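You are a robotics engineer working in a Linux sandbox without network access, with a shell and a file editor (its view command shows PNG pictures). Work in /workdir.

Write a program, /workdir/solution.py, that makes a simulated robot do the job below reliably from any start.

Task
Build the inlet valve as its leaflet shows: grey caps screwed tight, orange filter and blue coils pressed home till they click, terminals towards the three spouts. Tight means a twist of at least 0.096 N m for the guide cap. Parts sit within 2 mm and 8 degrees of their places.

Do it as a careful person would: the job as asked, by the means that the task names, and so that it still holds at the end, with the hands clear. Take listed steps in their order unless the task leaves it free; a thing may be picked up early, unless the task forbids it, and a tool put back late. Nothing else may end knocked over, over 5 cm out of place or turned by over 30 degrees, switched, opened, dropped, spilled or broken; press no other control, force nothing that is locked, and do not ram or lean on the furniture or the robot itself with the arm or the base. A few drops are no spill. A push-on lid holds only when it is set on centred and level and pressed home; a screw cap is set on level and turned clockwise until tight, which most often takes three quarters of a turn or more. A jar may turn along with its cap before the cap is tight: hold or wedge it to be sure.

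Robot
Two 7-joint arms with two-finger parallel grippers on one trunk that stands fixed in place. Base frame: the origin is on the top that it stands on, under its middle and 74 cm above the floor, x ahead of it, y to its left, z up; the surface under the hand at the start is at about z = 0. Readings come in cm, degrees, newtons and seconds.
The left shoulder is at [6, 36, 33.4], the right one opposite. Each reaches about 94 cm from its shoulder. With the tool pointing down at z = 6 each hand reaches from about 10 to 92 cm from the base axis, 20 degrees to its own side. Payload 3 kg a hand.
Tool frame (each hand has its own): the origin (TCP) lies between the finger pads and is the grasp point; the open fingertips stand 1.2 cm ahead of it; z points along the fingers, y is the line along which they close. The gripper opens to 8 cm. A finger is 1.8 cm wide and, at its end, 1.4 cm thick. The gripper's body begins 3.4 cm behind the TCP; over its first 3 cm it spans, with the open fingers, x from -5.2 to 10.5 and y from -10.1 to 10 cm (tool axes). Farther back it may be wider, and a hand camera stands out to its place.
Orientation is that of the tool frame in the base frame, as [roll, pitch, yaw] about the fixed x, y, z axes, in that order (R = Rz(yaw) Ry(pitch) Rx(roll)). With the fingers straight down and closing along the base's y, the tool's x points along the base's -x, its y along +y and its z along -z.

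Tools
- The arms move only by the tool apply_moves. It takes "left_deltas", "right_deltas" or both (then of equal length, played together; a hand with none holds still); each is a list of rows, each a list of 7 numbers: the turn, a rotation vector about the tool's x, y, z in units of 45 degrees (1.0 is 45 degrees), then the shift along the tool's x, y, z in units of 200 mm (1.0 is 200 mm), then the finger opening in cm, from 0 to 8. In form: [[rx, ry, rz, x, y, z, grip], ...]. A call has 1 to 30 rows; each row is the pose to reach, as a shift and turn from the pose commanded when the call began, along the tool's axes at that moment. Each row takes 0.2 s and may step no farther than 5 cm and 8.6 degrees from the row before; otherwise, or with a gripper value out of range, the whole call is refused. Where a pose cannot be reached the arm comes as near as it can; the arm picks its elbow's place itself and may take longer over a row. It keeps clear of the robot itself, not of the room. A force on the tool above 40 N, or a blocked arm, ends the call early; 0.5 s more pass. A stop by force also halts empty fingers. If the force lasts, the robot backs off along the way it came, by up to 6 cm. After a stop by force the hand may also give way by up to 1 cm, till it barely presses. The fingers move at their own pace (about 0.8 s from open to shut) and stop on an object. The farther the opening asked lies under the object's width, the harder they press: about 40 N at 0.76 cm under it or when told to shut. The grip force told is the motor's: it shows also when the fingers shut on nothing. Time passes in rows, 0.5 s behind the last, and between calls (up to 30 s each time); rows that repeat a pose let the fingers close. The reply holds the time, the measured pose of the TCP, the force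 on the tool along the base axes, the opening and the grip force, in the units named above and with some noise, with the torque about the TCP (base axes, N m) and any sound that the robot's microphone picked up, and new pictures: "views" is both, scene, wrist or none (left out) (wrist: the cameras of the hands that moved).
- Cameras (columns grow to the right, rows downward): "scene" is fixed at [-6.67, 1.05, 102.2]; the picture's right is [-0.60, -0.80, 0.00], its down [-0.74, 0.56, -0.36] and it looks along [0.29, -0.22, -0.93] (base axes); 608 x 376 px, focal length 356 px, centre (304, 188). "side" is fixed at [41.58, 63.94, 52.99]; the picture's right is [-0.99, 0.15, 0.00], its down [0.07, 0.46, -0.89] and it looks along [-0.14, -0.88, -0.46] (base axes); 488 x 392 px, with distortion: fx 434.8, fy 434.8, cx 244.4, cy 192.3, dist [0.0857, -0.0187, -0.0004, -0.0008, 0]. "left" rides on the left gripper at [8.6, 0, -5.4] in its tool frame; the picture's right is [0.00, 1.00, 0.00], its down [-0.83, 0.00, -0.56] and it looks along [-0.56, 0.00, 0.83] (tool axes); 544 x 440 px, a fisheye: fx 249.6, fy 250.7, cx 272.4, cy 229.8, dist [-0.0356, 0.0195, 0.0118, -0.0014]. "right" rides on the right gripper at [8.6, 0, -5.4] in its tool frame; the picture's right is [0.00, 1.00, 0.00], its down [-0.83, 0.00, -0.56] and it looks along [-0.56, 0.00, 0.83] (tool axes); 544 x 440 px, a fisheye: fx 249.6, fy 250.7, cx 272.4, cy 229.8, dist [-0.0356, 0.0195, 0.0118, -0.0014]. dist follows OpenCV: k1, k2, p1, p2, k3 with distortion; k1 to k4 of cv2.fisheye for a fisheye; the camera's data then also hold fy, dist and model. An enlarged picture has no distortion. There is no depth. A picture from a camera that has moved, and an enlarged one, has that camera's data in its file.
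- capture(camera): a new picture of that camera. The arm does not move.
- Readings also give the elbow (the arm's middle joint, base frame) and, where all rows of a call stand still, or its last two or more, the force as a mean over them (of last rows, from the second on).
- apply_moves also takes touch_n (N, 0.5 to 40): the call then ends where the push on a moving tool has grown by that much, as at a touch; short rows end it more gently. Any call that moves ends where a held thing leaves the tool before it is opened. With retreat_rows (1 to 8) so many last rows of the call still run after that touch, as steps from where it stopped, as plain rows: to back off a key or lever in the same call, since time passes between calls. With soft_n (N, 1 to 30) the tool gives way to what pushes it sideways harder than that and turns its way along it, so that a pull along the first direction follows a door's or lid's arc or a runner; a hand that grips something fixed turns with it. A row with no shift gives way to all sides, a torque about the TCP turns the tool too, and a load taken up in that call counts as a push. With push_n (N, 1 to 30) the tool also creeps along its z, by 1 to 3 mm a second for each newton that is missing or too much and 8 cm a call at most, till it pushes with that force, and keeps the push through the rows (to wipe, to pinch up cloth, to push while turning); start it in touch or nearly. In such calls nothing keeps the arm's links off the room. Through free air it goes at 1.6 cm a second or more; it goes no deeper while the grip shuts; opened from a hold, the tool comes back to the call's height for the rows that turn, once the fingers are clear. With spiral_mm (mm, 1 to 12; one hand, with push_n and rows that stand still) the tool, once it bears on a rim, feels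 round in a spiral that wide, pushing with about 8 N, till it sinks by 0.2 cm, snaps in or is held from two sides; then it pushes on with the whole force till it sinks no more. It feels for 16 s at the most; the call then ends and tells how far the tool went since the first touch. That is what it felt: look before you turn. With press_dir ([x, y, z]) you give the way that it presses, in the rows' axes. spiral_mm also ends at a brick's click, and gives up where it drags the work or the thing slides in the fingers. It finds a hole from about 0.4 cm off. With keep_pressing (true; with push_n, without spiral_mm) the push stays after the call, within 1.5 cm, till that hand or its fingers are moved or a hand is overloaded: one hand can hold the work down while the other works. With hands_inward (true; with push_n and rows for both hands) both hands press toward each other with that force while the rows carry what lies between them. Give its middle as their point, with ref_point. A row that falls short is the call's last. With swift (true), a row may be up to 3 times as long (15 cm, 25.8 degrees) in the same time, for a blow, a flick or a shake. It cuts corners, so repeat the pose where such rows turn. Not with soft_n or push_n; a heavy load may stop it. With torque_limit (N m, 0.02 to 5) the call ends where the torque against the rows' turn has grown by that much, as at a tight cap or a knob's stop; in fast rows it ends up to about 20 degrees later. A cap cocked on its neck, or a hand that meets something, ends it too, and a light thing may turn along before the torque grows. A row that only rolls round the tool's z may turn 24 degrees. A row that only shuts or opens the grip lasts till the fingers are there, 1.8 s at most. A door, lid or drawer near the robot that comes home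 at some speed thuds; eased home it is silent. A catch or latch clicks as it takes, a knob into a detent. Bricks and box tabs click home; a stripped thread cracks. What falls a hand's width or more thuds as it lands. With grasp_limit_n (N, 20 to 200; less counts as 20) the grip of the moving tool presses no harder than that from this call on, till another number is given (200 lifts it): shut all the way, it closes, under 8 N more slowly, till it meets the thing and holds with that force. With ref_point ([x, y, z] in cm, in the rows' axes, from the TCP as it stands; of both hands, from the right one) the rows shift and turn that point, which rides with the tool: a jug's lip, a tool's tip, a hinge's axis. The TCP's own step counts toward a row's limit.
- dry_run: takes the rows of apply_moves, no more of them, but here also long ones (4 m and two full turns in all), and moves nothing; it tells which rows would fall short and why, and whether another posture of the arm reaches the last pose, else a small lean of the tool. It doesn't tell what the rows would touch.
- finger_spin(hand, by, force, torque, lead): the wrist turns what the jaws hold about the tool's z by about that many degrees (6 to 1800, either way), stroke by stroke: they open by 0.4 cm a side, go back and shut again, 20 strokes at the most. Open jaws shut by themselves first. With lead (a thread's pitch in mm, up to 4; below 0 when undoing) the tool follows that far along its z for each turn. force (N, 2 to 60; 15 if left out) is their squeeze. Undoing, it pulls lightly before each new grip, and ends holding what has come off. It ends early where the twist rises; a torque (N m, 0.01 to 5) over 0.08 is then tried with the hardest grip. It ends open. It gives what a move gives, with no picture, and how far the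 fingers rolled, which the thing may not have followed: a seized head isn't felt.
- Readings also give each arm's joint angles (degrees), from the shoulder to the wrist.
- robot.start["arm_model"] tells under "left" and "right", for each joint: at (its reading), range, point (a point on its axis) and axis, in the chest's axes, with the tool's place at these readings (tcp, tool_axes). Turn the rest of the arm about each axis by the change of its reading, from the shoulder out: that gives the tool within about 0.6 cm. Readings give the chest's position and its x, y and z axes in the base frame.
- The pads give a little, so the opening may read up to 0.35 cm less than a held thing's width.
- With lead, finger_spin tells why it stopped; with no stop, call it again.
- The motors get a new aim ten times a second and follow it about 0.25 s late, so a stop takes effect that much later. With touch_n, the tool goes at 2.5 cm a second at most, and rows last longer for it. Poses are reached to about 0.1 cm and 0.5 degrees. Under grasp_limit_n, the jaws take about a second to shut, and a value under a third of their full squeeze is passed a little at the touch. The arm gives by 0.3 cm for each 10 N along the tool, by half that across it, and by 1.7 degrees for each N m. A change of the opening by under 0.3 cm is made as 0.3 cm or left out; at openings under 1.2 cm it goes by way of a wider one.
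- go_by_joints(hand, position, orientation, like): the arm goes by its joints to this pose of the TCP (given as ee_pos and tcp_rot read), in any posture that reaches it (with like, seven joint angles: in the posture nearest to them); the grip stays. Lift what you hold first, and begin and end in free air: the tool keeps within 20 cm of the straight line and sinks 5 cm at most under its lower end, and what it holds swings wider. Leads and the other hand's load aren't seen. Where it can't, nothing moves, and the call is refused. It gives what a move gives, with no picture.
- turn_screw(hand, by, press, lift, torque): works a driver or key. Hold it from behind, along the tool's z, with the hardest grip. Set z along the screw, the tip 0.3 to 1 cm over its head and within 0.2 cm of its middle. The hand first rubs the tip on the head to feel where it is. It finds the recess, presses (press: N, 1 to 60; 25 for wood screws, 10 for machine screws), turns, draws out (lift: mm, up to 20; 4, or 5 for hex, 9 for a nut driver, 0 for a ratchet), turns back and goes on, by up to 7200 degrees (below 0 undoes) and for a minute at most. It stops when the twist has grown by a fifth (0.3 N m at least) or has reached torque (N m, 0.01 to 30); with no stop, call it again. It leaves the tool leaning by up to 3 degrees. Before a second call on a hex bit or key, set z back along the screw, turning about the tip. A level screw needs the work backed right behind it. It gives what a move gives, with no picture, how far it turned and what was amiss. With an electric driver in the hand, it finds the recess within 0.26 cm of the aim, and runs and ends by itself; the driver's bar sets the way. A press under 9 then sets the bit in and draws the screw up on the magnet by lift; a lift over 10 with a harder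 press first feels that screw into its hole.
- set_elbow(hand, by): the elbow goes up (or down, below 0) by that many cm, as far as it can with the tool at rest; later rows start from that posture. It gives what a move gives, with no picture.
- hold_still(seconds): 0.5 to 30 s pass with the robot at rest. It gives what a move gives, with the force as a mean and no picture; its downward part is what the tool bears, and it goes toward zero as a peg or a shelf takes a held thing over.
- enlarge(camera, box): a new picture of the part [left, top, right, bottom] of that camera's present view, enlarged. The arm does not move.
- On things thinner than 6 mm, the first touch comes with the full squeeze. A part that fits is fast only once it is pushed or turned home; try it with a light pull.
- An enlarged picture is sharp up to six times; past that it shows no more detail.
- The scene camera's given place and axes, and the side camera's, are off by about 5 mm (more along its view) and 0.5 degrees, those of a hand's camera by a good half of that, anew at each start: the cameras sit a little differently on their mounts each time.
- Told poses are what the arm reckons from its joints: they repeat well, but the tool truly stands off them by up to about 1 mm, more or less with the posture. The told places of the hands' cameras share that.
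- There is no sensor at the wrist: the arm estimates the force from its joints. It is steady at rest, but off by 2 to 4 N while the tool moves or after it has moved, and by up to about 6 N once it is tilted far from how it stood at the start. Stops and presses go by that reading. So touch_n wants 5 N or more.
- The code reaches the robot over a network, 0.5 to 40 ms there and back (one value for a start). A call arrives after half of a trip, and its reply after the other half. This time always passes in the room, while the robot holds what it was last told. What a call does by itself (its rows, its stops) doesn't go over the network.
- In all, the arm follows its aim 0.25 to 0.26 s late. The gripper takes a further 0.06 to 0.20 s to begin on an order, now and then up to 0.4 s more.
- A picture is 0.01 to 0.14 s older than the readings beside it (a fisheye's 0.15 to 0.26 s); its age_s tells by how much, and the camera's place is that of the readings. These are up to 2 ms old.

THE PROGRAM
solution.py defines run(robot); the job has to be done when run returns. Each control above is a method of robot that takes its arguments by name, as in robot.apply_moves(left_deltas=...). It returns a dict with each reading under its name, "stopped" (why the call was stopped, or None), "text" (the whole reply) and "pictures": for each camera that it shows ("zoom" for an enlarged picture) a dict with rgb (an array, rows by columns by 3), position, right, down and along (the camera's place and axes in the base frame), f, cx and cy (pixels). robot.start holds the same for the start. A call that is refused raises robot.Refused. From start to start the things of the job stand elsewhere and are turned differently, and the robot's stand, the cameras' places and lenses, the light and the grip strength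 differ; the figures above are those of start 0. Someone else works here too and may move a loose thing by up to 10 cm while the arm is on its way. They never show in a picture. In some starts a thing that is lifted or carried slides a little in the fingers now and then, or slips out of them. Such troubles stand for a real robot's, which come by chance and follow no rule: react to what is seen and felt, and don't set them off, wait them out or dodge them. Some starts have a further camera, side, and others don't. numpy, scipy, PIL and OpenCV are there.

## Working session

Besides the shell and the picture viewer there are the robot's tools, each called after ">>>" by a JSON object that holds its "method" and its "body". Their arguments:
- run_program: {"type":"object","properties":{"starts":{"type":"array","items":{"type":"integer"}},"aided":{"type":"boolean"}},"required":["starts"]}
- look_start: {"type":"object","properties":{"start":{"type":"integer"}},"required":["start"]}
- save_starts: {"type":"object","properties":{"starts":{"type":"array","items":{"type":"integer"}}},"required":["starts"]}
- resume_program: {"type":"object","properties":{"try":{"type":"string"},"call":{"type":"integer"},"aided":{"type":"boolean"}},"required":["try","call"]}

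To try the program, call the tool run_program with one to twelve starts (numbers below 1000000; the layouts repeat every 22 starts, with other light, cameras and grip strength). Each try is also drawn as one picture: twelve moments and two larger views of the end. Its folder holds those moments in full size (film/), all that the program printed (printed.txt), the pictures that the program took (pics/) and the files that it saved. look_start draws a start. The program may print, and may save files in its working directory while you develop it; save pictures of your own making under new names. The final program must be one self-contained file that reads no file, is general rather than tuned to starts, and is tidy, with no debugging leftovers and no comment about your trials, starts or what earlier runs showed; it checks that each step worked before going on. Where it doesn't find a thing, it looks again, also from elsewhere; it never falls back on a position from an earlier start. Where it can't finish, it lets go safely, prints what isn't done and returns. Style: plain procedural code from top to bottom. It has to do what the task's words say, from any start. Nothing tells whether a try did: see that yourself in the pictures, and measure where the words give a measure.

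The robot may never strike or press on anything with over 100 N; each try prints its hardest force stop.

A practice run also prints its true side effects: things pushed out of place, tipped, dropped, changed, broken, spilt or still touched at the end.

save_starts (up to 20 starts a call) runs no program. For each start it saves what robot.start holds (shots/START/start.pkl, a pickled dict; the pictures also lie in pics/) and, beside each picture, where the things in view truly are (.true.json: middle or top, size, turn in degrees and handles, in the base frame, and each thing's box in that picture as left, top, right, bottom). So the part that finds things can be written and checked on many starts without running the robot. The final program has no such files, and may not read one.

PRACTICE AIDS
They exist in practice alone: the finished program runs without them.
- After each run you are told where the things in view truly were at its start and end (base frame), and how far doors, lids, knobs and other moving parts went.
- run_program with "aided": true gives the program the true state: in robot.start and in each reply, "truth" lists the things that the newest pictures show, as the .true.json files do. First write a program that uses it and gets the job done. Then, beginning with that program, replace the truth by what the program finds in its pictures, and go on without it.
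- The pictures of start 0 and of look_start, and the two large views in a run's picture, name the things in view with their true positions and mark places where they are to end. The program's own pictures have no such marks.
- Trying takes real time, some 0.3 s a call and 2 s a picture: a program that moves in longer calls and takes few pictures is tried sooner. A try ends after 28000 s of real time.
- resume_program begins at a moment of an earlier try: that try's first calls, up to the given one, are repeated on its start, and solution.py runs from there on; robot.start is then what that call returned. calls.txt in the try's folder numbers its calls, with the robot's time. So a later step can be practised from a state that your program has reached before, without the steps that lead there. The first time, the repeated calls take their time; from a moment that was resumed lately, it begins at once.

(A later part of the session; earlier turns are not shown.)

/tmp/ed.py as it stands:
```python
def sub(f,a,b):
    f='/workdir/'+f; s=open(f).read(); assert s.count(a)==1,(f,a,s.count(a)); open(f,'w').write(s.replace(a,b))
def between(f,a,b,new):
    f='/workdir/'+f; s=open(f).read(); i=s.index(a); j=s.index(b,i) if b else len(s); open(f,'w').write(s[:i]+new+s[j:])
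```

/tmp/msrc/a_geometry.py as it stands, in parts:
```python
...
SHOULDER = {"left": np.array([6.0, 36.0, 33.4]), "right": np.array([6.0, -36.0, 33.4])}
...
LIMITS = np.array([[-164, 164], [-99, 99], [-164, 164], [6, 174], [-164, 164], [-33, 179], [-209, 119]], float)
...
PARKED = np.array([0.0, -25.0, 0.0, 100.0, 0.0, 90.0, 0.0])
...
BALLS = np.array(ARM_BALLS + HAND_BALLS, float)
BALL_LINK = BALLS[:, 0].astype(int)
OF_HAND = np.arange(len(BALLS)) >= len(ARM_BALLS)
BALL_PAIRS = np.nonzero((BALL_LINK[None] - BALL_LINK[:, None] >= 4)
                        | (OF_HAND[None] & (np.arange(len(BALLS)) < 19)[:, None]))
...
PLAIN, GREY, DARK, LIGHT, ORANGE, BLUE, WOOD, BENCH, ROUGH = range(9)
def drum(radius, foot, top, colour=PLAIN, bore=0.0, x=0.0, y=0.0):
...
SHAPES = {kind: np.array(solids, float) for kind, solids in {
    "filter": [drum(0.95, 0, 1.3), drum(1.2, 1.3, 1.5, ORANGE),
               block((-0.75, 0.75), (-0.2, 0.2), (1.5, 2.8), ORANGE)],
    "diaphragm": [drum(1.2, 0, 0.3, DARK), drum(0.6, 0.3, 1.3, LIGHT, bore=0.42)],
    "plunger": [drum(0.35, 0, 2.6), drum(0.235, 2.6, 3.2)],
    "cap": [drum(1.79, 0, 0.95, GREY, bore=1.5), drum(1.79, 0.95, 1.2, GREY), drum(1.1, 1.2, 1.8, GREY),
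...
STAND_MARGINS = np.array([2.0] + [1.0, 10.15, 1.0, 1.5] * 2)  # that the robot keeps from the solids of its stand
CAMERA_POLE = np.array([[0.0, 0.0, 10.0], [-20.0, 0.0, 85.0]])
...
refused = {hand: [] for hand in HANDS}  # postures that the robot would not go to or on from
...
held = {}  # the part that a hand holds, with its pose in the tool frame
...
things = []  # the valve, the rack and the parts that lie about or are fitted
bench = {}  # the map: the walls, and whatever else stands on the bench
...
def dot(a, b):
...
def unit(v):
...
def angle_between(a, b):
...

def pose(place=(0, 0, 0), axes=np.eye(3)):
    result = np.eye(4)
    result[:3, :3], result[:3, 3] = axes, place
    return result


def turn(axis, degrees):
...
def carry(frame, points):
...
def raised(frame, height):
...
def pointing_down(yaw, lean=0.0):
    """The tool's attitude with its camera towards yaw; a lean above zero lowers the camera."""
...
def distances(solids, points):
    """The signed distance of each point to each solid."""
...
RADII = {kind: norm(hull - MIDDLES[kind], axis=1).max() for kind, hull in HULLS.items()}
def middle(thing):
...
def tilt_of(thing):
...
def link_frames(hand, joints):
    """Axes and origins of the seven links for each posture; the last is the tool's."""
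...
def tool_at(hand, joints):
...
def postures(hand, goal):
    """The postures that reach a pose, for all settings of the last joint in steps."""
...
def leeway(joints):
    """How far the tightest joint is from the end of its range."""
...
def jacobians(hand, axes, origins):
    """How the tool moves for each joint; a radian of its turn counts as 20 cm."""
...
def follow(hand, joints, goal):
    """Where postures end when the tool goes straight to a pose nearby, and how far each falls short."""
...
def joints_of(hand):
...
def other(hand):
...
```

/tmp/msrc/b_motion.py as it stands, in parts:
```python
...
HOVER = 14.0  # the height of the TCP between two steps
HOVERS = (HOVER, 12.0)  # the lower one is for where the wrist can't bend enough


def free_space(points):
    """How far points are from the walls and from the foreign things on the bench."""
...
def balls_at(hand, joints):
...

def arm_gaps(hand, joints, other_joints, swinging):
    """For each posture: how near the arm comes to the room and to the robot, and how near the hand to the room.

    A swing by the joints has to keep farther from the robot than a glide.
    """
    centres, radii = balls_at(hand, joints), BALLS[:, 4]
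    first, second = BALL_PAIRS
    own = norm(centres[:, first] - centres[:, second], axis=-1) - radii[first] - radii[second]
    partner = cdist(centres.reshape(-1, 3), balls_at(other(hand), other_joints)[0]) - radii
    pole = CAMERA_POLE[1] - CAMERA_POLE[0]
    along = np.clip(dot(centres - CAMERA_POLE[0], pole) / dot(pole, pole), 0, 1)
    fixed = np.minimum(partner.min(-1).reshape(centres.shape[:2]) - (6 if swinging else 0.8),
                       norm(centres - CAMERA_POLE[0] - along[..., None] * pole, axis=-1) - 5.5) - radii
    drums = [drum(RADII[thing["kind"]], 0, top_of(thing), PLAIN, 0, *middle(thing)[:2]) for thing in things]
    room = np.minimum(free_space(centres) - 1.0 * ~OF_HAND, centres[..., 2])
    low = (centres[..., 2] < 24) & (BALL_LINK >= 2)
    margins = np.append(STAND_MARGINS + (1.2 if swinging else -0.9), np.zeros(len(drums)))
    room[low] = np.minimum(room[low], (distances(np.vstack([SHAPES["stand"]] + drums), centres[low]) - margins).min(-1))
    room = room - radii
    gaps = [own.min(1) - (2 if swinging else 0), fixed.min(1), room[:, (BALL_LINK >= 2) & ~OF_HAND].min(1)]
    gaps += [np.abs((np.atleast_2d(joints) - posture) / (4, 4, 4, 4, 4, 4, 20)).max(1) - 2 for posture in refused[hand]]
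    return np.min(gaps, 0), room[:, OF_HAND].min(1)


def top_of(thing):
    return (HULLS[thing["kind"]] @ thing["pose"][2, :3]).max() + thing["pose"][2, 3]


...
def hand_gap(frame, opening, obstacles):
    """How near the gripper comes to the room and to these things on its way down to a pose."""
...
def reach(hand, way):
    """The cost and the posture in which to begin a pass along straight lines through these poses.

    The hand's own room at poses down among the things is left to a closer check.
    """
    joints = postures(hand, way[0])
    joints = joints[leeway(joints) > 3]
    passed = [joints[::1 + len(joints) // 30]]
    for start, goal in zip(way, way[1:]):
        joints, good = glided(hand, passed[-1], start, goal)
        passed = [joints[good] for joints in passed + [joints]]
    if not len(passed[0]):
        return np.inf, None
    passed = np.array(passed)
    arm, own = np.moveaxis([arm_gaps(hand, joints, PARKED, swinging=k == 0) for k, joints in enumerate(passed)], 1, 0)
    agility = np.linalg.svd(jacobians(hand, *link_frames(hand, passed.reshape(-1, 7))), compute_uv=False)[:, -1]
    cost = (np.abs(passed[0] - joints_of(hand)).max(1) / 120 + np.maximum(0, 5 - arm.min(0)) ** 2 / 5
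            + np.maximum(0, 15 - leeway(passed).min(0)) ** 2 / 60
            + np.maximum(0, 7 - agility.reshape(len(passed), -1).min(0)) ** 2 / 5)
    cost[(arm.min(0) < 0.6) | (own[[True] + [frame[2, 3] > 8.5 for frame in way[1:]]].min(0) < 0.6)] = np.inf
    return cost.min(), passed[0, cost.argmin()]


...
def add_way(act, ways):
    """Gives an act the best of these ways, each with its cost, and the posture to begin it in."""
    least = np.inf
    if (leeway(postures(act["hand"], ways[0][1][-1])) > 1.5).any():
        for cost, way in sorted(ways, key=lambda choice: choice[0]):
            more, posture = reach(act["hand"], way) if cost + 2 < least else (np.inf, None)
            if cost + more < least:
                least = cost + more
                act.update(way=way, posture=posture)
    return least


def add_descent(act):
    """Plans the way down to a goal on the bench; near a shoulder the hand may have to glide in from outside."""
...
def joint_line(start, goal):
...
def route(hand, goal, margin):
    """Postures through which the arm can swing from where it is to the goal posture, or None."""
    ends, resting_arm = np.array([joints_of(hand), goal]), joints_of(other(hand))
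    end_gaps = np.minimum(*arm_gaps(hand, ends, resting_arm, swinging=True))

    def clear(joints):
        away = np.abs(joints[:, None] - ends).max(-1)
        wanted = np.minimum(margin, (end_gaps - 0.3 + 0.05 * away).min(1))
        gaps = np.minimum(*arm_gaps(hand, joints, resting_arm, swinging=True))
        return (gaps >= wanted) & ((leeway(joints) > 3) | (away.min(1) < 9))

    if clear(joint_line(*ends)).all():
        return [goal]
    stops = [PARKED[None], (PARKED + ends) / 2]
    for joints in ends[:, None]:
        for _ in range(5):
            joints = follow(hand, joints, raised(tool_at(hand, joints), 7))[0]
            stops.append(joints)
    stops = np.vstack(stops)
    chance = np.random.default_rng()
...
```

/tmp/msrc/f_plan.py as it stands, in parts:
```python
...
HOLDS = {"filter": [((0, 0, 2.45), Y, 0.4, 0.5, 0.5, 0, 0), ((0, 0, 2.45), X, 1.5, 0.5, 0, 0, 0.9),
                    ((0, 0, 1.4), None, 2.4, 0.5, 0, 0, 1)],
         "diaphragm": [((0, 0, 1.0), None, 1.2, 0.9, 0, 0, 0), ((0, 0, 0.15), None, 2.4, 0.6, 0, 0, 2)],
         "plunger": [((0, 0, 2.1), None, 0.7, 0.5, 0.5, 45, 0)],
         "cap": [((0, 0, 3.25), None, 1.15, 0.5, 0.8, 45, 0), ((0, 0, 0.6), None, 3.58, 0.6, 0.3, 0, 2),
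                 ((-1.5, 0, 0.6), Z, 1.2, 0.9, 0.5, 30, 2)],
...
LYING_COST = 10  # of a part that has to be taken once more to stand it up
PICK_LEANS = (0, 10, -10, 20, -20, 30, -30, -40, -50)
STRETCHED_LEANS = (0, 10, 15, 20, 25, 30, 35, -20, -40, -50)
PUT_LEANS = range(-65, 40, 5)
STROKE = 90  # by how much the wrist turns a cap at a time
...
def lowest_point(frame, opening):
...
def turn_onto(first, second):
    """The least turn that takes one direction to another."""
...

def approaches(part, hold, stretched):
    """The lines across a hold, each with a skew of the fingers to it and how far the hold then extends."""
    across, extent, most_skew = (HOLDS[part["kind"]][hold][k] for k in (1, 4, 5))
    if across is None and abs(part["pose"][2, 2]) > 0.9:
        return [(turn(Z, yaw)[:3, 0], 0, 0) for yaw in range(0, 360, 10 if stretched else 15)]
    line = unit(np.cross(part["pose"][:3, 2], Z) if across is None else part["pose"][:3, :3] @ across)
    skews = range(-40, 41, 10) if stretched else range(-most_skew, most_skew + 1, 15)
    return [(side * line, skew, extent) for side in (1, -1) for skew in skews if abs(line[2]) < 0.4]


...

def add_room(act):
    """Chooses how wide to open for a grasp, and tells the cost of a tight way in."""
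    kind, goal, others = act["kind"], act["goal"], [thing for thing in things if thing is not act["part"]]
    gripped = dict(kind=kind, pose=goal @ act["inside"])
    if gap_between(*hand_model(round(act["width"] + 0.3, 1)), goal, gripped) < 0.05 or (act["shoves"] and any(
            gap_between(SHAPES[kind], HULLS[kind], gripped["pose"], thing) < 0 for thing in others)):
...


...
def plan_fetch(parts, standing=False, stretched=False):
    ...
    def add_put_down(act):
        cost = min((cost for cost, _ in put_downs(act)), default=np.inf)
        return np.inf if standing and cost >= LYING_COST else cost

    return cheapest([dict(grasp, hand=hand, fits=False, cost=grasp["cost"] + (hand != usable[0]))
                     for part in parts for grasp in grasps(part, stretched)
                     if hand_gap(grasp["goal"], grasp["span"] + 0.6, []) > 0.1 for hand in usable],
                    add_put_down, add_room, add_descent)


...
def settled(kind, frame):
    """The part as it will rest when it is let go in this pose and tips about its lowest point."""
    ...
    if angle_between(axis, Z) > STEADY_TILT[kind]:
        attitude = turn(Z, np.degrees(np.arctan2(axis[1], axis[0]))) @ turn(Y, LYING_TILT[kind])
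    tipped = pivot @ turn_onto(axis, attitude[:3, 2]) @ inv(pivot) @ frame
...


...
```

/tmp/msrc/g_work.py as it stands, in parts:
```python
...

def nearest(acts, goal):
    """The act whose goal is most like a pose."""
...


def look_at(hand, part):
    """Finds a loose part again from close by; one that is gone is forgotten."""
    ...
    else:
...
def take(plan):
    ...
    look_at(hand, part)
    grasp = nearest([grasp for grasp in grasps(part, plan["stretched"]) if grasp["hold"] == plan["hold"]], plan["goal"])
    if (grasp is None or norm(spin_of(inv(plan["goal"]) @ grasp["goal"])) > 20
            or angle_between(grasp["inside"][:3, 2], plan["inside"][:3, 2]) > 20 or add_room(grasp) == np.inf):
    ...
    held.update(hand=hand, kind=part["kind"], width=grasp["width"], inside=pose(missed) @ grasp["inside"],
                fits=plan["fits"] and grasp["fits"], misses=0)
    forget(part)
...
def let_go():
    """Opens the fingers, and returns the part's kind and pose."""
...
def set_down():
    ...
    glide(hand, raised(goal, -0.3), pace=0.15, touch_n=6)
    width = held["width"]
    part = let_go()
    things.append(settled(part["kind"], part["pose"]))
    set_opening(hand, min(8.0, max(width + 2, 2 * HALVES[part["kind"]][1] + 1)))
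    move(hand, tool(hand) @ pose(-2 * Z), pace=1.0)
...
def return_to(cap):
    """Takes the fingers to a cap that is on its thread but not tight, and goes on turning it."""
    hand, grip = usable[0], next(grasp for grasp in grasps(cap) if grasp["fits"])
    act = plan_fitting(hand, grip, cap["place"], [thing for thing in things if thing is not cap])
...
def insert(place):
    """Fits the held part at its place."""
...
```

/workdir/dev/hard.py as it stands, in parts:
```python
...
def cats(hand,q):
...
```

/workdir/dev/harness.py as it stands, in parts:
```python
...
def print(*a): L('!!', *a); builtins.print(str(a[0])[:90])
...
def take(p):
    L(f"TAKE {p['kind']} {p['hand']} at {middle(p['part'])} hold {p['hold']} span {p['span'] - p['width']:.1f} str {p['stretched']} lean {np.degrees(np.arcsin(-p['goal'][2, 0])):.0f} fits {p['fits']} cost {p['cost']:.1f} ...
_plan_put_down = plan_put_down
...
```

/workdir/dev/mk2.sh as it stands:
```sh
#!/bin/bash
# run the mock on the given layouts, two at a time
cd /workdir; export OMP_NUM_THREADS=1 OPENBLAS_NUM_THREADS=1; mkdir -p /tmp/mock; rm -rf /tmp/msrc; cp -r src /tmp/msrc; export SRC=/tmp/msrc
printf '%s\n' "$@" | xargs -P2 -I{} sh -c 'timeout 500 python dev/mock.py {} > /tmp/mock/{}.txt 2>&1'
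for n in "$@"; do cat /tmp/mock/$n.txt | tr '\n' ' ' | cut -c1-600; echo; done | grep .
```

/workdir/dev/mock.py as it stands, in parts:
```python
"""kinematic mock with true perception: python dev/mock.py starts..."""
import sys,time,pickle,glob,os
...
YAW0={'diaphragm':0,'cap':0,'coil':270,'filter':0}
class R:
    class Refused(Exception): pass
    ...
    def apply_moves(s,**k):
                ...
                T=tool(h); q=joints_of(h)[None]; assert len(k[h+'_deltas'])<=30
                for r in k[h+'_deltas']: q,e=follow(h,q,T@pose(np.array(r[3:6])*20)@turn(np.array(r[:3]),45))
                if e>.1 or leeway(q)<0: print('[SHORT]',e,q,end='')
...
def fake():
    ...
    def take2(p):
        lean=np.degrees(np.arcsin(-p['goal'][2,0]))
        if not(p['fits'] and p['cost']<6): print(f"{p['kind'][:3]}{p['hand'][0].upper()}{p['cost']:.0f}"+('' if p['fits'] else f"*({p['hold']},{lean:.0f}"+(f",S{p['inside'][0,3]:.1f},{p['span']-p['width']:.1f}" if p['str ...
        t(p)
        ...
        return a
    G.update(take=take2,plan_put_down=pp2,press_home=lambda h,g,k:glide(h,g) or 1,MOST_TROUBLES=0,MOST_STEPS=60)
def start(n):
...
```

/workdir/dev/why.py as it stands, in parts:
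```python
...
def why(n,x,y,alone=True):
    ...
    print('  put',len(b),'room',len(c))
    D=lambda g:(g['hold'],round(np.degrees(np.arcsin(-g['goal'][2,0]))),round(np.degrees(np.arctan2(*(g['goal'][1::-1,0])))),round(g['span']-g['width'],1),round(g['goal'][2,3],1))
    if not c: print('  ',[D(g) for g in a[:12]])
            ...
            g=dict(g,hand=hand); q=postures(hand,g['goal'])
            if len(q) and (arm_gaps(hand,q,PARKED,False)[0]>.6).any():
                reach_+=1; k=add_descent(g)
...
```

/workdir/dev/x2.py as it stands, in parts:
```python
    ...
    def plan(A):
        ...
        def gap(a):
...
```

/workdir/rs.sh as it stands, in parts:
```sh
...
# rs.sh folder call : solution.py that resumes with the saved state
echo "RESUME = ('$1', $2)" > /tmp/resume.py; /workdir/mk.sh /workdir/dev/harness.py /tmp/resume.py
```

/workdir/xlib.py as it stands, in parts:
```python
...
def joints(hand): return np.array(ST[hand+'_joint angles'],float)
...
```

View /workdir/shots/2/pics/000_scene.png

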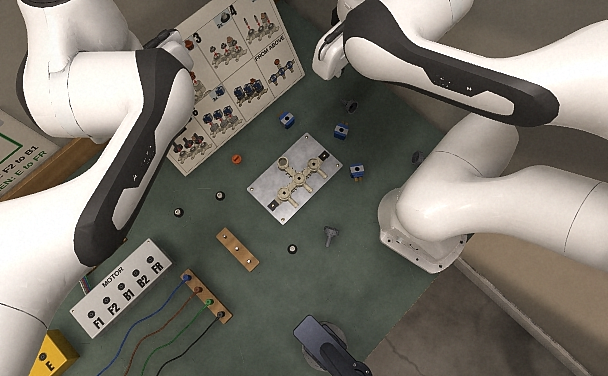

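```bash
cd /workdir && cat > /tmp/t.py <<'EOF'
import sys; sys.path.insert(0,'/workdir/dev')
from why import *
from hard import cats
part,a,c=why(2,12.2,-49.4)
for g in c[:4]:
    print(g['hold'],g['goal'][:3,3],round(np.degrees(np.arcsin(-g['goal'][2,0]))),round(np.degrees(np.arctan2(*(g['goal'][1::-1,0])))))
    q=postures('right',g['goal']); k=cats('right',q)
    for i in np.argsort(-k.min(1))[:3]:
        b=balls_at('right',q[i])[0]; fs=free_space(b)-BALLS[:,4]; fs[:8]=99; fs[OF_HAND]=99
        print('   ',q[i].round(),k[i],fs.argmin(),b[fs.argmin()])
print(bench['side wall'])
EOF
OMP_NUM_THREADS=1 python /tmp/t.py; grep -h BUILDER runs/027_start*/log.txt | sed -E 's/.*\}//'
```

```text
# 2 cap [ 12.2 -49.4   1.3] all 7884 clear of stand/map 6 7s
  put 6 room 4
   left goal ok 0 way ok 0 []
   right goal ok 0 way ok 0 []
2 [ 15.2 -47.8   4.2] 10 -49
    [  -8.   23.  -61.  171. -113.  -18.  -87.] [-2.9 45.3 -3.5  8.   1.1] 22 [ 10.9 -56.3  24.6]
    [-83.  20.  48. 168. 126. -15.  68.] [ 5.  51.7 -3.9  8.   2.1] 18 [ 26.7 -57.9  35.3]
    [  97.  -20. -132.  168.  126.  -15.   68.] [ 5.  51.7 -3.9  8.   2.1] 18 [ 26.7 -57.9  35.3]
2 [ 15.3 -47.9   4.2] 15 -49
    [   1.   36.  -64.  167. -113.  -31.  -82.] [-0.8 45.2 -5.4  9.   0.8] 22 [ 12.7 -58.2  24. ]
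    [  -3.   32.  -61.  165. -118.  -27.  -77.] [ 0.4 45.2 -5.9  9.   1.9] 22 [ 13.2 -58.7  23.8]
    [  -7.   30.  -57.  164. -123.  -25.  -72.] [ 1.6 45.3 -6.3  9.   2.7] 22 [ 13.8 -59.1  23.6]
2 [ 14.5 -46.7   4.4] 25 -49
    [ -12.   35.  -47.  157. -138.  -31.  -52.] [ 5.6 45.4 -8.7  9.6  0.5] 22 [ 17.8 -61.5  21. ]
    [ -15.   33.  -43.  156. -142.  -30.  -47.] [ 5.6 45.5 -8.9  9.6  1. ] 20 [ 14.7 -61.4  22. ]
    [ -19.   32.  -38.  155. -146.  -29.  -42.] [ 5.6 45.6 -9.3  9.6  1.3] 20 [ 15.4 -61.8  21.7]
2 [ 15.7 -48.3   4.1] 10 -49
    [  -2.   28.  -65.  171. -106.  -23.  -92.] [-3.5 45.2 -3.4  8.3  1. ] 22 [ 10.9 -56.2  24.6]
    [  -7.   25.  -61.  170. -112.  -20.  -87.] [-2.4 45.3 -4.   8.5  1.4] 22 [ 11.4 -56.8  24.5]
    [-84.  21.  48. 167. 125. -16.  68.] [ 5.7 51.8 -4.4  8.5  2.5] 18 [ 26.9 -58.4  35.2]
-59.0
 -54.0 68.0 15 real 586
 -59.0 73.0 15 real 291
 -69.0 73.0 15 real 621
 -59.0 73.0 15 real 603
 -74.0 73.0 15 real 630
 -59.0 73.0 15 real 280
```

```bash
cd /workdir && sleep 560; ls /tmp/mock
```

```text
0.txt
1.txt
10.txt
11.txt
13.txt
2.txt
3.txt
4.txt
5.txt
6.txt
7.txt
8.txt
9.txt
```

```bash
cd /workdir && sleep 420; for n in $(seq 0 21); do cat /tmp/mock/$n.txt | tr '\n' ' ' | cut -c1-420; echo; done | grep .
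```

```text
 # 0 left: coiL10*(1,25,S0.2,3.6)E >t5 filL5*(2,-40) >t10 diaL4*(0,-20) >t5 capL7*(0,-0) >t45 capL12*(0,-0) >t110 capL7*(0,-0) >t46 capL14*(2,-0) >t90 capL14*(2,-0) >t90 capL14*(2,-0) >t90 capL14*(2,-0) >t90 capL14*(2,-0) >t90 capL14*(2,-0) >t90 capL14*(2,-0) >t90 capL14*(2,-0) >t90 capL14*(2,-0) >t90 capL14*(2,-0) >t90 capL14*(2,-0) >t90 capL14*(2,-0) >t90 capL14*(2,-0) >t90 capL14*(2,-0) >t90 capL14*(2,-0) >t90 | l
 # 1 right: coiL14*(1,20,S0.0,3.6)E >t0 diaR14h7E diaR14h7E pluR7 pluR10h9 capR6*(0,30) >t25 capR14*(0,-50,s) >t26 capR16*(2,-0) >t90 capR6*(0,20) >t31 coiR5*(0,20,s) >t0 | legs 68 96s 13 
 # 2 left: coiL5*(0,10)E >t0 capL8*(0,10)E >t45 capR10*(0,-0) >t45 there is no way to take a cap | legs 42 66s 9 [('cap', [12.2, -49.4])]
 # 3 left: diaL11*(0,15,S-0.4,5.7)E >t0 capL16*(2,10) >t90 capL13*(0,-30,s) >t46 capR17*(2,10) >t90 capR12*(0,-30,s) >t46 capR20*(0,-50,s)h7E >t25 coiR2*(0,-0) >t0 coiR4*(0,10) >t0 coiR9*(1,-0) >t0 | legs 92 85s 13 
 # 4 left: diaL3*(0,10) >t0 capL12*(0,10,s)E >t45 capR16*(0,30,s)h7E >t31 capL15*(2,-10) >t90 capL8*(0,-30) >t46 coiL7*(1,-0) >t0 coiR9*(1,-0) >t0 coiL12*(1,-0)E >t0 | legs 78 66s 13 
 # 5 left: coiR13*(1,-0,S-0.8,0.9) >t5 filR3*(1,-0) >t10 filL7 diaL6*(0,20)E >t0 capR7*(0,20) >t35 capR13*(0,-0) >t111 capR7*(0,20) >t41 capR20*(2,10) >t90 capL7*(0,-0) >t46 coiR10*(1,-0) >t0 there is no way to take a coil | legs 102 159s 12 [('coil', [17.8, -38.8])]
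 # 6 right: diaR7*(0,10)h9 >t0 diaR9*(0,10)h9 >t0 pluR7h9 capR7*(0,10) >t35 capR8*(0,10) >t35 capR8*(0,10) >t40 coiR14h9 the right arm finds no way to the posture planned | legs 55 102s 10 [('coil', [27.5, -67.1]), ('coil', [30.4, -53.4]), ('coil', [7.3, -62.8])]
 # 7 right: coiR12*(0,-40)E >t10 filR7*(2,-40) >t0 diaR4*(0,10) >t0 diaR4*(0,20) >t0 pluR8E pluR10h9 capR7*(0,10) >t35 capR10*(0,-50) >t25 capR14*(0,10) >t110 capR7*(0,10) >t41 coiR13*(0,-10,s)h9 >t0 | legs 87 107s 13 
 # 8 right: coiR8*(0,15,S-0.3,0.0)h9 >t0 diaR7 diaL4*(0,-0)E >t0 diaL5*(0,10)E >t0 pluR6 pluR10h9 capR11*(0,10) >t35 capR15*(2,-0) >t90 capR7*(0,10) >t36 capR17*(1,-20)h12 >t111 capR7*(0,-0) >t46 coiR4*(0,20,s) >t0 coiR8*(1,-0) >t0 | legs 88 111s 13 
 # 9 left: coiL10*(0,30,S0.3,0.0)E >t10 coiR15*(1,20,S0.0,3.6)h12 >t0 capL7*(0,30)o1.0 >t25 capR8*(0,20) >t40 capR8*(0,20) >t41 coiL4*(0,20)E >t0 | legs 77 78s 13 
 # 10 right: diaR13*(0,-50,S-1.4,0.0)E >t10 filL5*(2,10)E >t0 diaR8*(0,10)h9 >t0 pluR7E pluR10h9 capR7*(0,20) >t40 capR9*(0,-0) >t45 capR13*(0,10) >t45 coiR10h9o1.0 coiR4*(0,-40) >t0 | legs 93 138s 13 
 # 11 left: diaL6*(0,10) >t0 coiL11*(1,-0)E >t0 filL6*(2,20) >t5 capR16*(0,10,s) [SHORT] [4.3] [[  51.9    6.3  -76.4  155.4  185.   -18.3 -178.9]]the right hand does not get to where it should | legs 35 61s 7 [('cap', [43.9, -19.7]), ('cap', [53.1, -45.5])]
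 # 12 left: diaL5*(0,20)E >t0 capL8*(0,-0) >t45 capL12*(1,-0) >t110 capL5*(0,30) >t26 capL15*(2,10) >t90 capL11*(0,20,s) >t31 coiR4*(0,-0) >t0 coiR9*(0,-50,s) >t5 coiR14*(1,-0,s)h12 >t0 | legs 79 58s 13 
 # 13 left: capR31*(2,-40,S0.0,5.7) >t90 diaL3*(0,-20) >t0 capL6*(0,20) >t31 capR8*(0,10) >t45 capL20*(1,30)h7E >t115 capL9*(0,-0) >t46 coiR9*(1,-0) >t0 there is no way to take a coil | legs 76 120s 12 [('coil', [18.1, -51.3])]
 # 14 left: coiL9*(1,10,S-0.4,3.6)E >t0 coiR20*(1,25,S0.2,3.6)h9 >t5 capL5*(0,20) >t35 capR15*(1,-0) >t111 capR8*(0,10) >t46 capR16*(2,-0) >t90 capR8*(0,10) >t46 coiR6*(0,-30)h12 >t0 | legs 89 110s 13 
 # 15 right: capL19*(2,20,S0.0,0.9)E >t90 filL4*(2,-0)E >t0 diaR11h9 pluR6 pluR10h9 capR7*(0,10) >t46 capR16*(0,-40,s) >t35 capR17*(1,-40) >t110 capR9*(0,20) >t41 coiR9 coiR7*(1,-0) >t0 coiR7*(1,-0) >t0 | legs 85 135s 13 
 # 16 right: capL15*(0,35,S-3.8,1.4)E >t21 diaR9h9 pluR7 pluR10h9 capR14*(1,-0) >t110 capR13*(0,-10) >t110 capR7*(0,10) >t46 capR13*(1,-0) >t110 capR8*(0,10) >t36 coiR5*(0,-30) >t0 | legs 77 139s 13 
 # 17 left: coiL8*(0,20,S0.6,3.7) >t0 diaL12*(0,35,S0.6,5.7)E >t15 coiR12*(1,10,S-0.4,3.6) 
 # 18 left: coiL2*(0,-0)E >t0 capR20*(0,10) >t110 capR8*(0,10) >t46 capR16*(2,-0) 
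cat: /tmp/mock/19.txt: No such file or directory
cat: /tmp/mock/20.txt: No such file or directory
cat: /tmp/mock/21.txt: No such file or directory
```

```bash
cd /workdir && python - <<'EOF'
exec(open('/workdir/dev/ed.py').read())
between('src/f_plan.py','def approaches(part,','def add_room(act):','''def line_of(part, hold, yaw):
    """The line across a hold along which fingers close that have their camera about towards yaw."""
    across, axes, wanted = HOLDS[part["kind"]][hold][1], part["pose"][:3, :3], pointing_down(yaw)[:3, 1]
    if across is None and abs(axes[2, 2]) > 0.9:
        return wanted
    line = unit(np.cross(axes[:, 2], Z)) if across is None else axes @ across
    return line if dot(line, wanted) > 0 else -line


def grasp_of(part, hold, yaw, skew=0, lean=0, edge=(0, 0), side=(0, 0)):
    """How the fingers would close on one of a part's holds, clear of the bench; None if they can't.

    Fingers that come askew or rolled turn the part into line as they close. With an edge they take the hold
    near its end and with the edge of the pads. With a side they open wide and draw it in, or come rolled.
    """
    spot, _, width, depth, extent, _, handicap = HOLDS[part["kind"]][hold]
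    line = line_of(part, hold, yaw)
    ahead = unit(np.cross(Z, line))
    centre = pose(carry(part["pose"], spot) + edge[0] * extent * ahead * (part["kind"] in FLAT or tilt_of(part) > 45))
    goal = centre @ pointing_down(heading(ahead) + skew, lean) @ turn(X, side[1]) @ pose((edge[1], 0, -depth))
    span = width + angle_between(line, goal[:3, 1]) / 22
    aside = side[0] * (6.9 - span) / 2
    back = max(0, 0.2 - lowest_point(goal, span + 1)) / -goal[2, 2]
    if depth + back > 1.15 or abs(line[2]) > 0.4:
        return None
    gripped = centre @ turn_onto(line, goal[:3, 1]) @ inv(centre) @ part["pose"]
    return dict(part=part, kind=part["kind"], hold=hold, manner=(yaw, skew, lean, edge, side), width=width,
                goal=goal @ pose((0, aside, -back)), inside=inv(goal @ pose(-back * Z)) @ gripped,
                span=span + 2 * abs(aside), fits=handicap < 1 and lean == skew == 0 and tilt_of(part) < 15,
                cost=handicap + abs(lean) / 20 + span - width + abs(skew) / 12 + norm(edge) * 2 + abs(aside) + abs(side[1]) / 8)


def grasps(part, stretched=False):
    """The ways to take a part; the stretched ones are for a part in a corner."""
    for hold, (_, across, _, _, _, most_skew, _) in enumerate(HOLDS[part["kind"]]):
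        yaw = heading(np.cross(Z, line_of(part, hold, 0)))
        skews = range(-40, 41, 10) if stretched else range(-most_skew, most_skew + 1, 15)
        turns = product((yaw, yaw + 180), skews)
        if across is None and abs(part["pose"][2, 2]) > 0.9:
            turns = product(range(0, 360, 10 if stretched else 15), [0])
        for (yaw, skew), manner in product(turns, STRETCHED if stretched else [(lean,) for lean in PICK_LEANS]):
            grasp = grasp_of(part, hold, yaw, skew, *manner)
            if grasp and hand_gap(grasp["goal"], grasp["span"] + 0.6, []) > 0.1:
                yield grasp


''')
between('src/f_plan.py','STRETCHED_LEANS =','PUT_LEANS','''STRETCHED = list(product((0, 10, 15, 20, 25, 30, 35, -20, -40, -50),
                         ((0, 0), (1, 0), (-1, 0), (1, 0.65), (-1, -0.65)), ((0, 0), (1, 0), (-1, 0), (0, 20), (0, -20))))
FLAT = ("filter", "coil")
''')
sub('src/f_plan.py','(act["shoves"] and any(','(act["span"] > act["width"] + 0.2 and any(')
sub('src/f_plan.py','''                     for part in parts for grasp in grasps(part, stretched)
                     if hand_gap(grasp["goal"], grasp["span"] + 0.6, []) > 0.1 for hand in usable],
''','''                     for part in parts for grasp in grasps(part, stretched) for hand in usable],
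''')
sub('src/f_plan.py','''        return np.inf if standing and cost >= LYING_COST else cost
''','''        return cost if cost < LYING_COST else np.inf if standing else cost + LYING_COST * act["part"].get("moves", 0)
''')
sub('src/a_geometry.py','''def pose(place=''','''def heading(direction):
    return np.degrees(np.arctan2(direction[1], direction[0]))


def pose(place=''')
sub('src/f_plan.py','turn(Z, np.degrees(np.arctan2(axis[1], axis[0])))','turn(Z, heading(axis))')
between('src/g_work.py','def nearest(acts','def look_at(','')
sub('src/g_work.py','''    grasp = nearest([grasp for grasp in grasps(part, plan["stretched"]) if grasp["hold"] == plan["hold"]], plan["goal"])
''','''    grasp = grasp_of(part, plan["hold"], *plan["manner"])
''')
sub('src/g_work.py','''fits=plan["fits"] and grasp["fits"], misses=0)''','''fits=plan["fits"] and grasp["fits"], misses=0, moves=part.get("moves", 0) + 1)''')
sub('src/g_work.py','''    width = held["width"]
    part = let_go()
    things.append(settled(part["kind"], part["pose"]))
''','''    width, moves = held["width"], held["moves"]
    part = let_go()
    things.append(dict(settled(part["kind"], part["pose"]), moves=moves))
''')
sub('src/g_work.py','''next(grasp for grasp in grasps(cap) if grasp["fits"])''','''grasp_of(cap, 0, 0)''')
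sub('src/b_motion.py','''    least = np.inf
    if (leeway(postures(act["hand"], ways[0][1][-1])) > 1.5).any():
''','''    least, ends = np.inf, postures(act["hand"], ways[0][1][-1])
    if len(ends) and (arm_gaps(act["hand"], ends, PARKED, swinging=False)[0] > 0.3).any():
''')
s=open('dev/mock.py').read()
i=s.index('''(f",S{p['inside']'''); j=s.index("+')')",i)
s=s[:i]+'''(f",s{p['manner'][1]}" if p['manner'][1] else '')+(f",{p['manner'][3:]}".replace(' ','') if p['manner'][3:]!=((0,0),(0,0)) else '')'''+s[j:]
s=s.replace("q,e=follow(h,q,T@pose(np.array(r[3:6])*20)@turn(np.array(r[:3]),45))","q,e=clipped(h,q,T@pose(np.array(r[3:6])*20)@turn(np.array(r[:3]),45))")
s=s.replace("class R:","def clipped(h,q,g):\n    for _ in range(12):\n        q,e=follow(h,q,g)\n        if leeway(q)>=0: break\n        q=np.clip(q,*LIMITS.T); e=norm(tool_at(h,q)[:3,3]-g[:3,3])\n    return q,e\nclass R:")
s=s.replace("MOST_TROUBLES=0","MOST_TROUBLES=2")
open('dev/mock.py','w').write(s)
s=open('dev/harness.py').read()
s=s.replace("span {p['span'] - p['width']:.1f} str {p['stretched']}","{p['manner'][1]} {p['manner'][3:]}")
open('dev/harness.py','w').write(s)
s=open('dev/why.py').read()
s=s.replace("round(g['goal'][2,3],1))","round(g['goal'][2,3],1),g['manner'][1],g['manner'][3:])").replace("[:60]","[:150]")
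open('dev/why.py','w').write(s)
EOF
tail -n3 /tmp/mock/1[789].txt /tmp/mock/2[01].txt | cut -c1-400
export OMP_NUM_THREADS=1 OPENBLAS_NUM_THREADS=1; (python dev/why.py 2,12.2,-49.4 > /tmp/a.txt 2>&1 & python dev/why.py 5,17.8,-38.8 13,18.1,-51.3 > /tmp/b.txt 2>&1; wait); cat /tmp/a.txt /tmp/b.txt | sed 's/np.float64//g'
```

```text
==> /tmp/mock/17.txt <==

# 17 left: coiL8*(0,20,S0.6,3.7) >t0 diaL12*(0,35,S0.6,5.7)E >t15 coiR12*(1,10,S-0.4,3.6) >t0 capL10*(0,-30) >t46 capR9*(0,20) >t41 capL14*(1,-0) 
==> /tmp/mock/18.txt <==

# 18 left: coiL2*(0,-0)E >t0 capR20*(0,10) >t110 capR8*(0,10) >t46 capR16*(2,-0) >t90 capR8*(0,-0) >t46 capR17*(2,10) >t90 capR8*(0,-0) >t46 coiL3*(0,30) >t0 coiR8*(0,-40,s) >t5 | legs 87 90s 13 
==> /tmp/mock/19.txt <==
# 2.0 cap [ 12.2 -49.4   1.3] all 18 clear of stand/map 18 18s
  put 18 room 11
   left goal ok 0 way ok 0 []
   right goal ok 3 way ok 0 []
# 5.0 coil [ 17.8 -38.8   1.4] all 142 clear of stand/map 142 12s
  put 142 room 6
   left goal ok 0 way ok 0 []
   right goal ok 6 way ok 1 [(18, (0, -50, -161, (1.7), (2.6), -20, ((1, 0), (0, -20))))]
# 13.0 coil [ 18.1 -51.3   1.4] all 146 clear of stand/map 146 12s
  put 146 room 98
   left goal ok 0 way ok 0 []
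   right goal ok 81 way ok 14 [(13, (0, 20, 89, (0.9), (2.8), 10, ((-1, -0.65), (0, 20)))), (14, (0, 15, 89, (0.9), (2.8), 10, ((-1, 0), (0, 20)))), (14, (0, 15, 99, (1.1), (2.9), 20, ((-1, -0.65), (0, 20))))]tail: cannot open '/tmp/mock/2[01].txt' for reading: No such file or directory
```

```bash
cd /workdir && python - <<'EOF'
exec(open('/workdir/dev/ed.py').read())
between('src/b_motion.py','def add_descent(act):','def add_sighting','''def add_descent(act):
    """Plans the way down to a goal on the bench; near a shoulder the hand may have to glide in from outside."""
    goal = act["goal"]
    outward = min(((goal[:3, 3] - shoulder) * (1, 1, 0) for shoulder in SHOULDER.values()), key=norm)
    ways = [((HOVER - height) / 3, [raised(goal, height - goal[2, 3]), goal]) for height in (*HOVERS, 9)]
    if norm(outward) < 30:
        low = raised(goal, 5)
        ways += [(cost + 1.5, [pose(9 * unit(outward)) @ way[0], *way]) for cost, way in ways]
        ways += [(4 + abs(yaw) / 90, [pose(carry(turn(Z, yaw), far * unit(outward)) + 2 * Z) @ low, low, goal])
                 for far, yaw in ((3, 0), (6, 0), (7, 50), (7, -50), (9, 90), (9, -90))]
    return add_way(act, ways)


''')
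EOF
cat > /tmp/t.py <<'EOF'
import sys; sys.path.insert(0,'/workdir/dev')
from why import *
from hard import cats
part,a,c=why(2,12.2,-49.4)
for g in c:
  for up in (0,3,5):
    G=raised(g['goal'],up)
    q=postures('right',G)
    if not len(q): continue
    k=cats('right',q)[:,[0,2,4]]
    if k.min(1).max()<-1 and up==0: break
    if not up: print(g['hold'],g['goal'][:3,3],g['manner'])
    for i in np.argsort(-k.min(1))[:1]:
        b=balls_at('right',q[i])[0]; fs=free_space(b)-BALLS[:,4]; fs[:8]=99; fs[OF_HAND]=99
        print('   ',up,q[i].round(),k[i],fs.argmin(),b[fs.argmin()],np.array(arm_gaps('right',q[i:i+1],PARKED,False)).ravel())
EOF
OMP_NUM_THREADS=1 python /tmp/t.py | sed 's/np.float64//g'
```

```text
# 2 cap [ 12.2 -49.4   1.3] all 18 clear of stand/map 18 16s
  put 18 room 11
   left goal ok 0 way ok 0 []
   right goal ok 3 way ok 0 []
2 [ 13.5 -48.8   4.2] ((-58.92569125133072), 0, 10, (0, 0), (0, -20))
    0 [-33.  24.  11. 163. 133. -20.  83.] [5.1 0.9 3.6] 19 [ 32.8 -53.1  25.9] [ 0.9 -3. ]
    3 [ 131.  -18. -155.  165.  136.  -26.   78.] [ 4.4 -0.2  2.2] 19 [ 31.6 -54.2  29.1] [-0.2  0. ]
    5 [-70.  16.  46. 166. 135. -32.  78.] [ 4.3 -0.5  0.5] 13 [ 13.9 -52.5  61.1] [-0.5  0.9]
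2 [ 13.7 -49.1   4.2] ((-58.92569125133072), 10, 10, (1, 0), (0, -20))
    0 [-18.  23.   1. 164. 133. -17.  78.] [5.1 3.2 3.2] 19 [ 33.5 -50.8  26.1] [ 3.2 -3. ]
    3 [-34.  16.  15. 166. 135. -24.  73.] [4.4 2.  2.7] 19 [ 32.4 -52.   29.4] [2. 0.]
    5 [ 122.  -13. -142.  167.  134.  -29.   73.] [4.3 1.6 1.2] 13 [ 15.3 -50.4  61.8] [1.6 1.3]
2 [ 14.1 -49.6   4. ] ((-58.92569125133072), 10, 10, (1, 0.65), (0, -20))
    0 [-24.  23.   7. 164. 128. -18.  83.] [5.7 2.8 3.2] 26 [ 15.  -52.   17.5] [ 2.8 -3.1]
    3 [-36.  17.  16. 165. 134. -24.  73.] [5.  1.5 2.9] 19 [ 32.7 -52.5  29.3] [ 1.5 -0.1]
    5 [ 121.  -14. -142.  166.  133.  -30.   73.] [4.9 1.2 1. ] 13 [ 15.4 -50.8  61.6] [1.2 1.3]
2 [ 13.8 -49.2   4.1] ((-58.92569125133072), 10, 15, (1, 0), (0, -20))
    0 [-36.  26.  14. 161. 132. -24.  73.] [ 5.7 -0.1  3.1] 13 [ 21.9 -52.1  57.7] [-0.1 -2.9]
    3 [ 131.  -20. -155.  162.  135.  -29.   68.] [ 5.1 -0.5  1.2] 19 [ 32.6 -54.5  28.3] [-0.5  0.1]
    5 [-57.  16.  33. 163. 139. -33.  63.] [ 5.  -1.3  0.1] 19 [ 31.7 -55.3  30.5] [-1.3  1.5]
2 [ 14.2 -49.7   4. ] ((-58.92569125133072), 10, 15, (1, 0.65), (0, -20))
    0 [-37.  27.  15. 160. 131. -24.  73.] [ 6.4 -0.7  2.9] 13 [ 21.7 -52.7  57.4] [-0.7 -3.1]
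    3 [ 130.  -21. -154.  161.  135.  -30.   68.] [ 5.7 -1.   1. ] 19 [ 32.9 -55.   28.1] [-1.  -0.1]
    5 [-48.  16.  23. 161. 142. -32.  58.] [ 5.6 -2.4  0.5] 19 [ 31.6 -56.4  30.6] [-2.4  1. ]
```

```bash
cd /workdir && cat > /tmp/t.py <<'EOF'
import sys; sys.path.insert(0,'/workdir/dev')
from why import *
start(2); part=min(things,key=lambda t:norm(middle(t)[:2]-(12.2,-49.4)))
for man in ((0,10,(0,0),(0,-20)),(10,10,(1,0),(0,-20)),(10,10,(1,.65),(0,-20))):
  g=grasp_of(part,2,-58.9,*man); goal=g['goal']; out=unit((goal[:3,3]-SHOULDER['right'])*(1,1,0)); res=[]
  for up in (4,5):
    low=raised(goal,up)
    for far,yaw in ((3,0),(6,0),(5,50),(7,50),(5,90),(9,90)):
      for name,A in (('same',pose(axes=goal[:3,:3])),('up',pointing_down(heading(goal[:3,0])))):
        for dz in (0,2):
          c,q=reach('right',[pose(low[:3,3]+carry(turn(Z,yaw),far*out)+dz*Z)@A,low,goal])
          if c<np.inf: res.append((round(c),up,far,yaw,name,dz))
  print(man,sorted(res)[:12])
EOF
OMP_NUM_THREADS=1 python /tmp/t.py | sed 's/np.float64//g'
```

```text
(0, 10, (0, 0), (0, -20)) []
(10, 10, (1, 0), (0, -20)) [(9, 4, 5, 90, 'same', 0)]
(10, 10, (1, 0.65), (0, -20)) []
```

```bash
cd /workdir && python - <<'EOF'
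exec(open('/workdir/dev/ed.py').read())
between('src/b_motion.py','def arm_gaps(','def top_of','''def arm_gaps(hand, joints, other_joints):
    """For each posture: the arm's gaps to itself, to the other arm, to the camera pole, to the stand, to the
    room and to the postures that were refused, then the hand's gaps to the stand and to the room."""
    centres, radii = balls_at(hand, joints), BALLS[:, 4]
    first, second = BALL_PAIRS
    own = norm(centres[:, first] - centres[:, second], axis=-1) - radii[first] - radii[second]
    partner = cdist(centres.reshape(-1, 3), balls_at(other(hand), other_joints)[0]) - radii - 0.8
    pole = CAMERA_POLE[1] - CAMERA_POLE[0]
    along = np.clip(dot(centres - CAMERA_POLE[0], pole) / dot(pole, pole), 0, 1)
    pole = norm(centres - CAMERA_POLE[0] - along[..., None] * pole, axis=-1) - 5.5
    drums = [drum(RADII[thing["kind"]], 0, top_of(thing), PLAIN, 0, *middle(thing)[:2]) for thing in things]
    room, stand = np.minimum(free_space(centres) - 1.0 * ~OF_HAND, centres[..., 2]), np.full(pole.shape, 30.0)
    low = (centres[..., 2] < 24) & (BALL_LINK >= 2)
    near = distances(np.vstack([SHAPES["stand"]] + drums), centres[low])
    stand[low] = (near[:, :len(STAND_MARGINS)] - STAND_MARGINS).min(-1) + 0.9
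    room[low] = np.minimum(room[low], near[:, len(STAND_MARGINS):].min(-1, initial=np.inf))
    unlike = np.abs((np.atleast_2d(joints)[:, None] - np.reshape(refused[hand], (-1, 7))) / (4, 4, 4, 4, 4, 4, 20))
    arm = (BALL_LINK >= 2) & ~OF_HAND
    gaps = [own, partner.min(-1).reshape(pole.shape) - radii, pole - radii, (stand - radii)[:, arm], (room - radii)[:, arm],
            unlike.max(-1) - 2, (stand - radii)[:, OF_HAND], (room - radii)[:, OF_HAND]]
    return np.column_stack([gap.min(1, initial=30) for gap in gaps])


''')
sub('src/b_motion.py','''HOVERS = (HOVER, 12.0)  # the lower one is for where the wrist can't bend enough
''','''HOVERS = (HOVER, 12.0)  # the lower one is for where the wrist can't bend enough
SWING_MARGINS = np.array([2, 5.2, 0, 2.1, 0, 0, 2.1, 0])  # by how much a swing needs wider gaps than a glide
''')
between('src/b_motion.py','''    arm, own = np.moveaxis(''','''    return cost.min(), passed''','''    gaps = np.array([arm_gaps(hand, joints, PARKED) for joints in passed])
    gaps[[False] + [frame[2, 3] < 8.5 for frame in way[1:]], :, -2:] = 30
    swing_gaps = gaps[0] - SWING_MARGINS
    agility = np.linalg.svd(jacobians(hand, *link_frames(hand, passed.reshape(-1, 7))), compute_uv=False)[:, -1]
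    cost = (np.abs(passed[0] - joints_of(hand)).max(1) / 120 + 4 * (swing_gaps.min(1) < 0.6)
            + np.maximum(0, 5 - np.minimum(gaps.min(0), swing_gaps)[:, :-2].min(1)) ** 2 / 5
            + np.maximum(0, 15 - leeway(passed).min(0)) ** 2 / 60
            + np.maximum(0, 7 - agility.reshape(len(passed), -1).min(0)) ** 2 / 5)
    cost[gaps.min((0, 2)) < 0.6] = np.inf
''')
sub('src/b_motion.py','''(arm_gaps(act["hand"], ends, PARKED, swinging=False)[0] > 0.3).any()''','''(arm_gaps(act["hand"], ends, PARKED)[:, :-2].min(1) > 0.3).any()''')
between('src/b_motion.py','''    end_gaps = np.minimum(''','''    if clear(joint_line(*ends))''','''    end_gaps = arm_gaps(hand, ends, resting_arm)

    def clear(joints):
        away = np.abs(joints[:, None] - ends).max(-1)
        wanted = np.minimum(margin + SWING_MARGINS, (end_gaps - 0.3 + 0.05 * away[..., None]).min(1))
        return (arm_gaps(hand, joints, resting_arm) >= wanted).all(1) & ((leeway(joints) > 3) | (away.min(1) < 9))

''')
between('src/b_motion.py','''        low = raised(goal, 5)''','''    return add_way(act, ways)''','''        ways += [(cost + 1.5, [pose(9 * unit(outward)) @ way[0], *way]) for cost, way in ways]
        ways += [(4, [pose(far * unit(outward) + 2 * Z) @ raised(goal, 5), raised(goal, 5), goal]) for far in (3, 6)]
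        ways += [(4, [raised(goal, 4.5), goal])]
''')
s=open('dev/why.py').read()
s=s.replace("(arm_gaps(hand,q,PARKED,False)[0]>.6).any()","(arm_gaps(hand,q,PARKED)[:,:-2].min(1)>.6).any()")
open('dev/why.py','w').write(s)
EOF
dev/mk2.sh 2 5 13 0
```

```text
 # 2 left: coiL5*(0,10)E >t0 capR41*(2,10,s10,((1,0),(0,-20)))h9 >t90 capL7*(0,-0) >t46 capL8*(0,10)E >t45 capR10*(0,-0) >t45 coiL2*(0,-10) >t0 | legs 73 53s 13 
 # 5 left: coiR12*(1,-0,((0,0),(0,20))) >t5 coiR24*(0,-50,s-20,((1,0),(0,-20)))h8E >t8 filR4*(1,-0) >t5 filL6 diaL6*(0,20)E >t0 capR7*(0,20) >t40 capR13*(0,-0) >t111 capR7*(0,20) >t41 capR21*(2,10) >t90 capL7*(0,-0) >t110 capL5*(0,30) >t31 coiR10*(1,-0) >t0 | legs 107 143s 13 
 # 13 left: coiR17*(0,15,s10,((0,0),(0,20)))h9 >t2 capR27*(2,-40,((-1,-0.65),(-1,0))) >t90 diaL3*(0,-20) >t0 capL10*(0,-0) >t46 capR8*(0,10) >t45 capL20*(1,30)h7E >t115 capL9*(0,-0) >t46 coiR9*(1,-0) >t0 | legs 85 102s 13 
 # 0 left: coiL11*(1,25,((1,0),(-1,0)))E >t5 filL5*(2,-40) >t10 diaL4*(0,-20) >t5 capL7*(0,-0) >t45 capL12*(0,-0) >t110 capL7*(0,-0) >t46 capL15*(2,-0) >t90 capL11*(0,-0,s15) >t110 capL7*(0,-0) >t46 coiL7*(0,30) >t5 | legs 83 70s 13 
```

```bash
cd /workdir && grep -h "sits_right\|seen_shift" runs/027_start*/log.txt runs/028_start*/log.txt | awk '{print $2,$3,$5}' | sort | awk '{k=$1" "$2; a[k]=a[k]" "$3} END {for (k in a) print k":"a[k]}' | sort; grep -h "^!!" runs/027_start*/log.txt | cut -c1-90 | sort | uniq -c | sort -rn | head -20
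```

```text
seen_shift cap: 0.69 0.71 0.73 0.81 0.82 0.82 0.83 0.83 0.83 0.85 0.86 0.86 0.87 0.87 0.87 0.87 0.87
seen_shift diaphragm: 0.72 0.72 0.74 0.75 0.76 0.77 0.78 0.78 0.79 0.81 0.81 0.83 0.86 0.87 0.94
seen_shift valve: 0.66 0.67 0.68 0.69 0.70 0.70 0.71 0.72 0.72 0.73 0.73 0.74 0.74 0.74 0.75 0.75 0.76 0.76 0.76 0.77 0.77 0.78 0.79 0.79 0.80 0.80 0.82 0.82 0.82 0.82 0.83 0.83 0.83 0.83 0.85 0.86
sits_right cap: 0.59 0.60 0.61 0.61 0.62 0.63 0.64 0.64 0.66 0.67 0.70
sits_right diaphragm: 0.85 0.86 0.87 0.88 0.88 0.88 0.89 0.89 0.90 0.90 0.91 0.91 0.92 0.92 0.94 0.94 0.95
sits_right filter: 0.83 0.85 0.86 0.88 0.89 0.90
sits_right plunger: 0.69 0.70 0.74 0.74 0.74 0.77 0.79 0.80 0.80 0.81 0.82 0.83 0.83 0.83 0.86
     18 !! the left hand does not get to where it should
     12 !! a cap is no longer where it was
     11 !! there is no way to take a diaphragm
     10 !! there is no way to take a cap
      7 !! the right arm finds no way to the posture planned
      2 !! the right arm was stopped (right hand): the force on the tool passed its limit at 45 N 
      2 !! the left arm finds no way to the posture planned
      2 !! Not fitted: coil, coil, coil
      2 !! Not fitted: cap, coil, coil, coil
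      1 !! the right hand was stopped in row 3 (right hand): the force on the tool passed its limi
      1 !! the right hand does not get to where it should
      1 !! the right arm was stopped (right hand): the force on the tool passed its limit at 41 N 
      1 !! the fingers did not close on the diaphragm
      1 !! a diaphragm is no longer where it was
      1 !! Not fitted: diaphragm, plunger, plunger, plunger, cap, cap, cap, coil, coil, coil
      1 !! Not fitted: cap, cap, cap, coil, coil, coil
```

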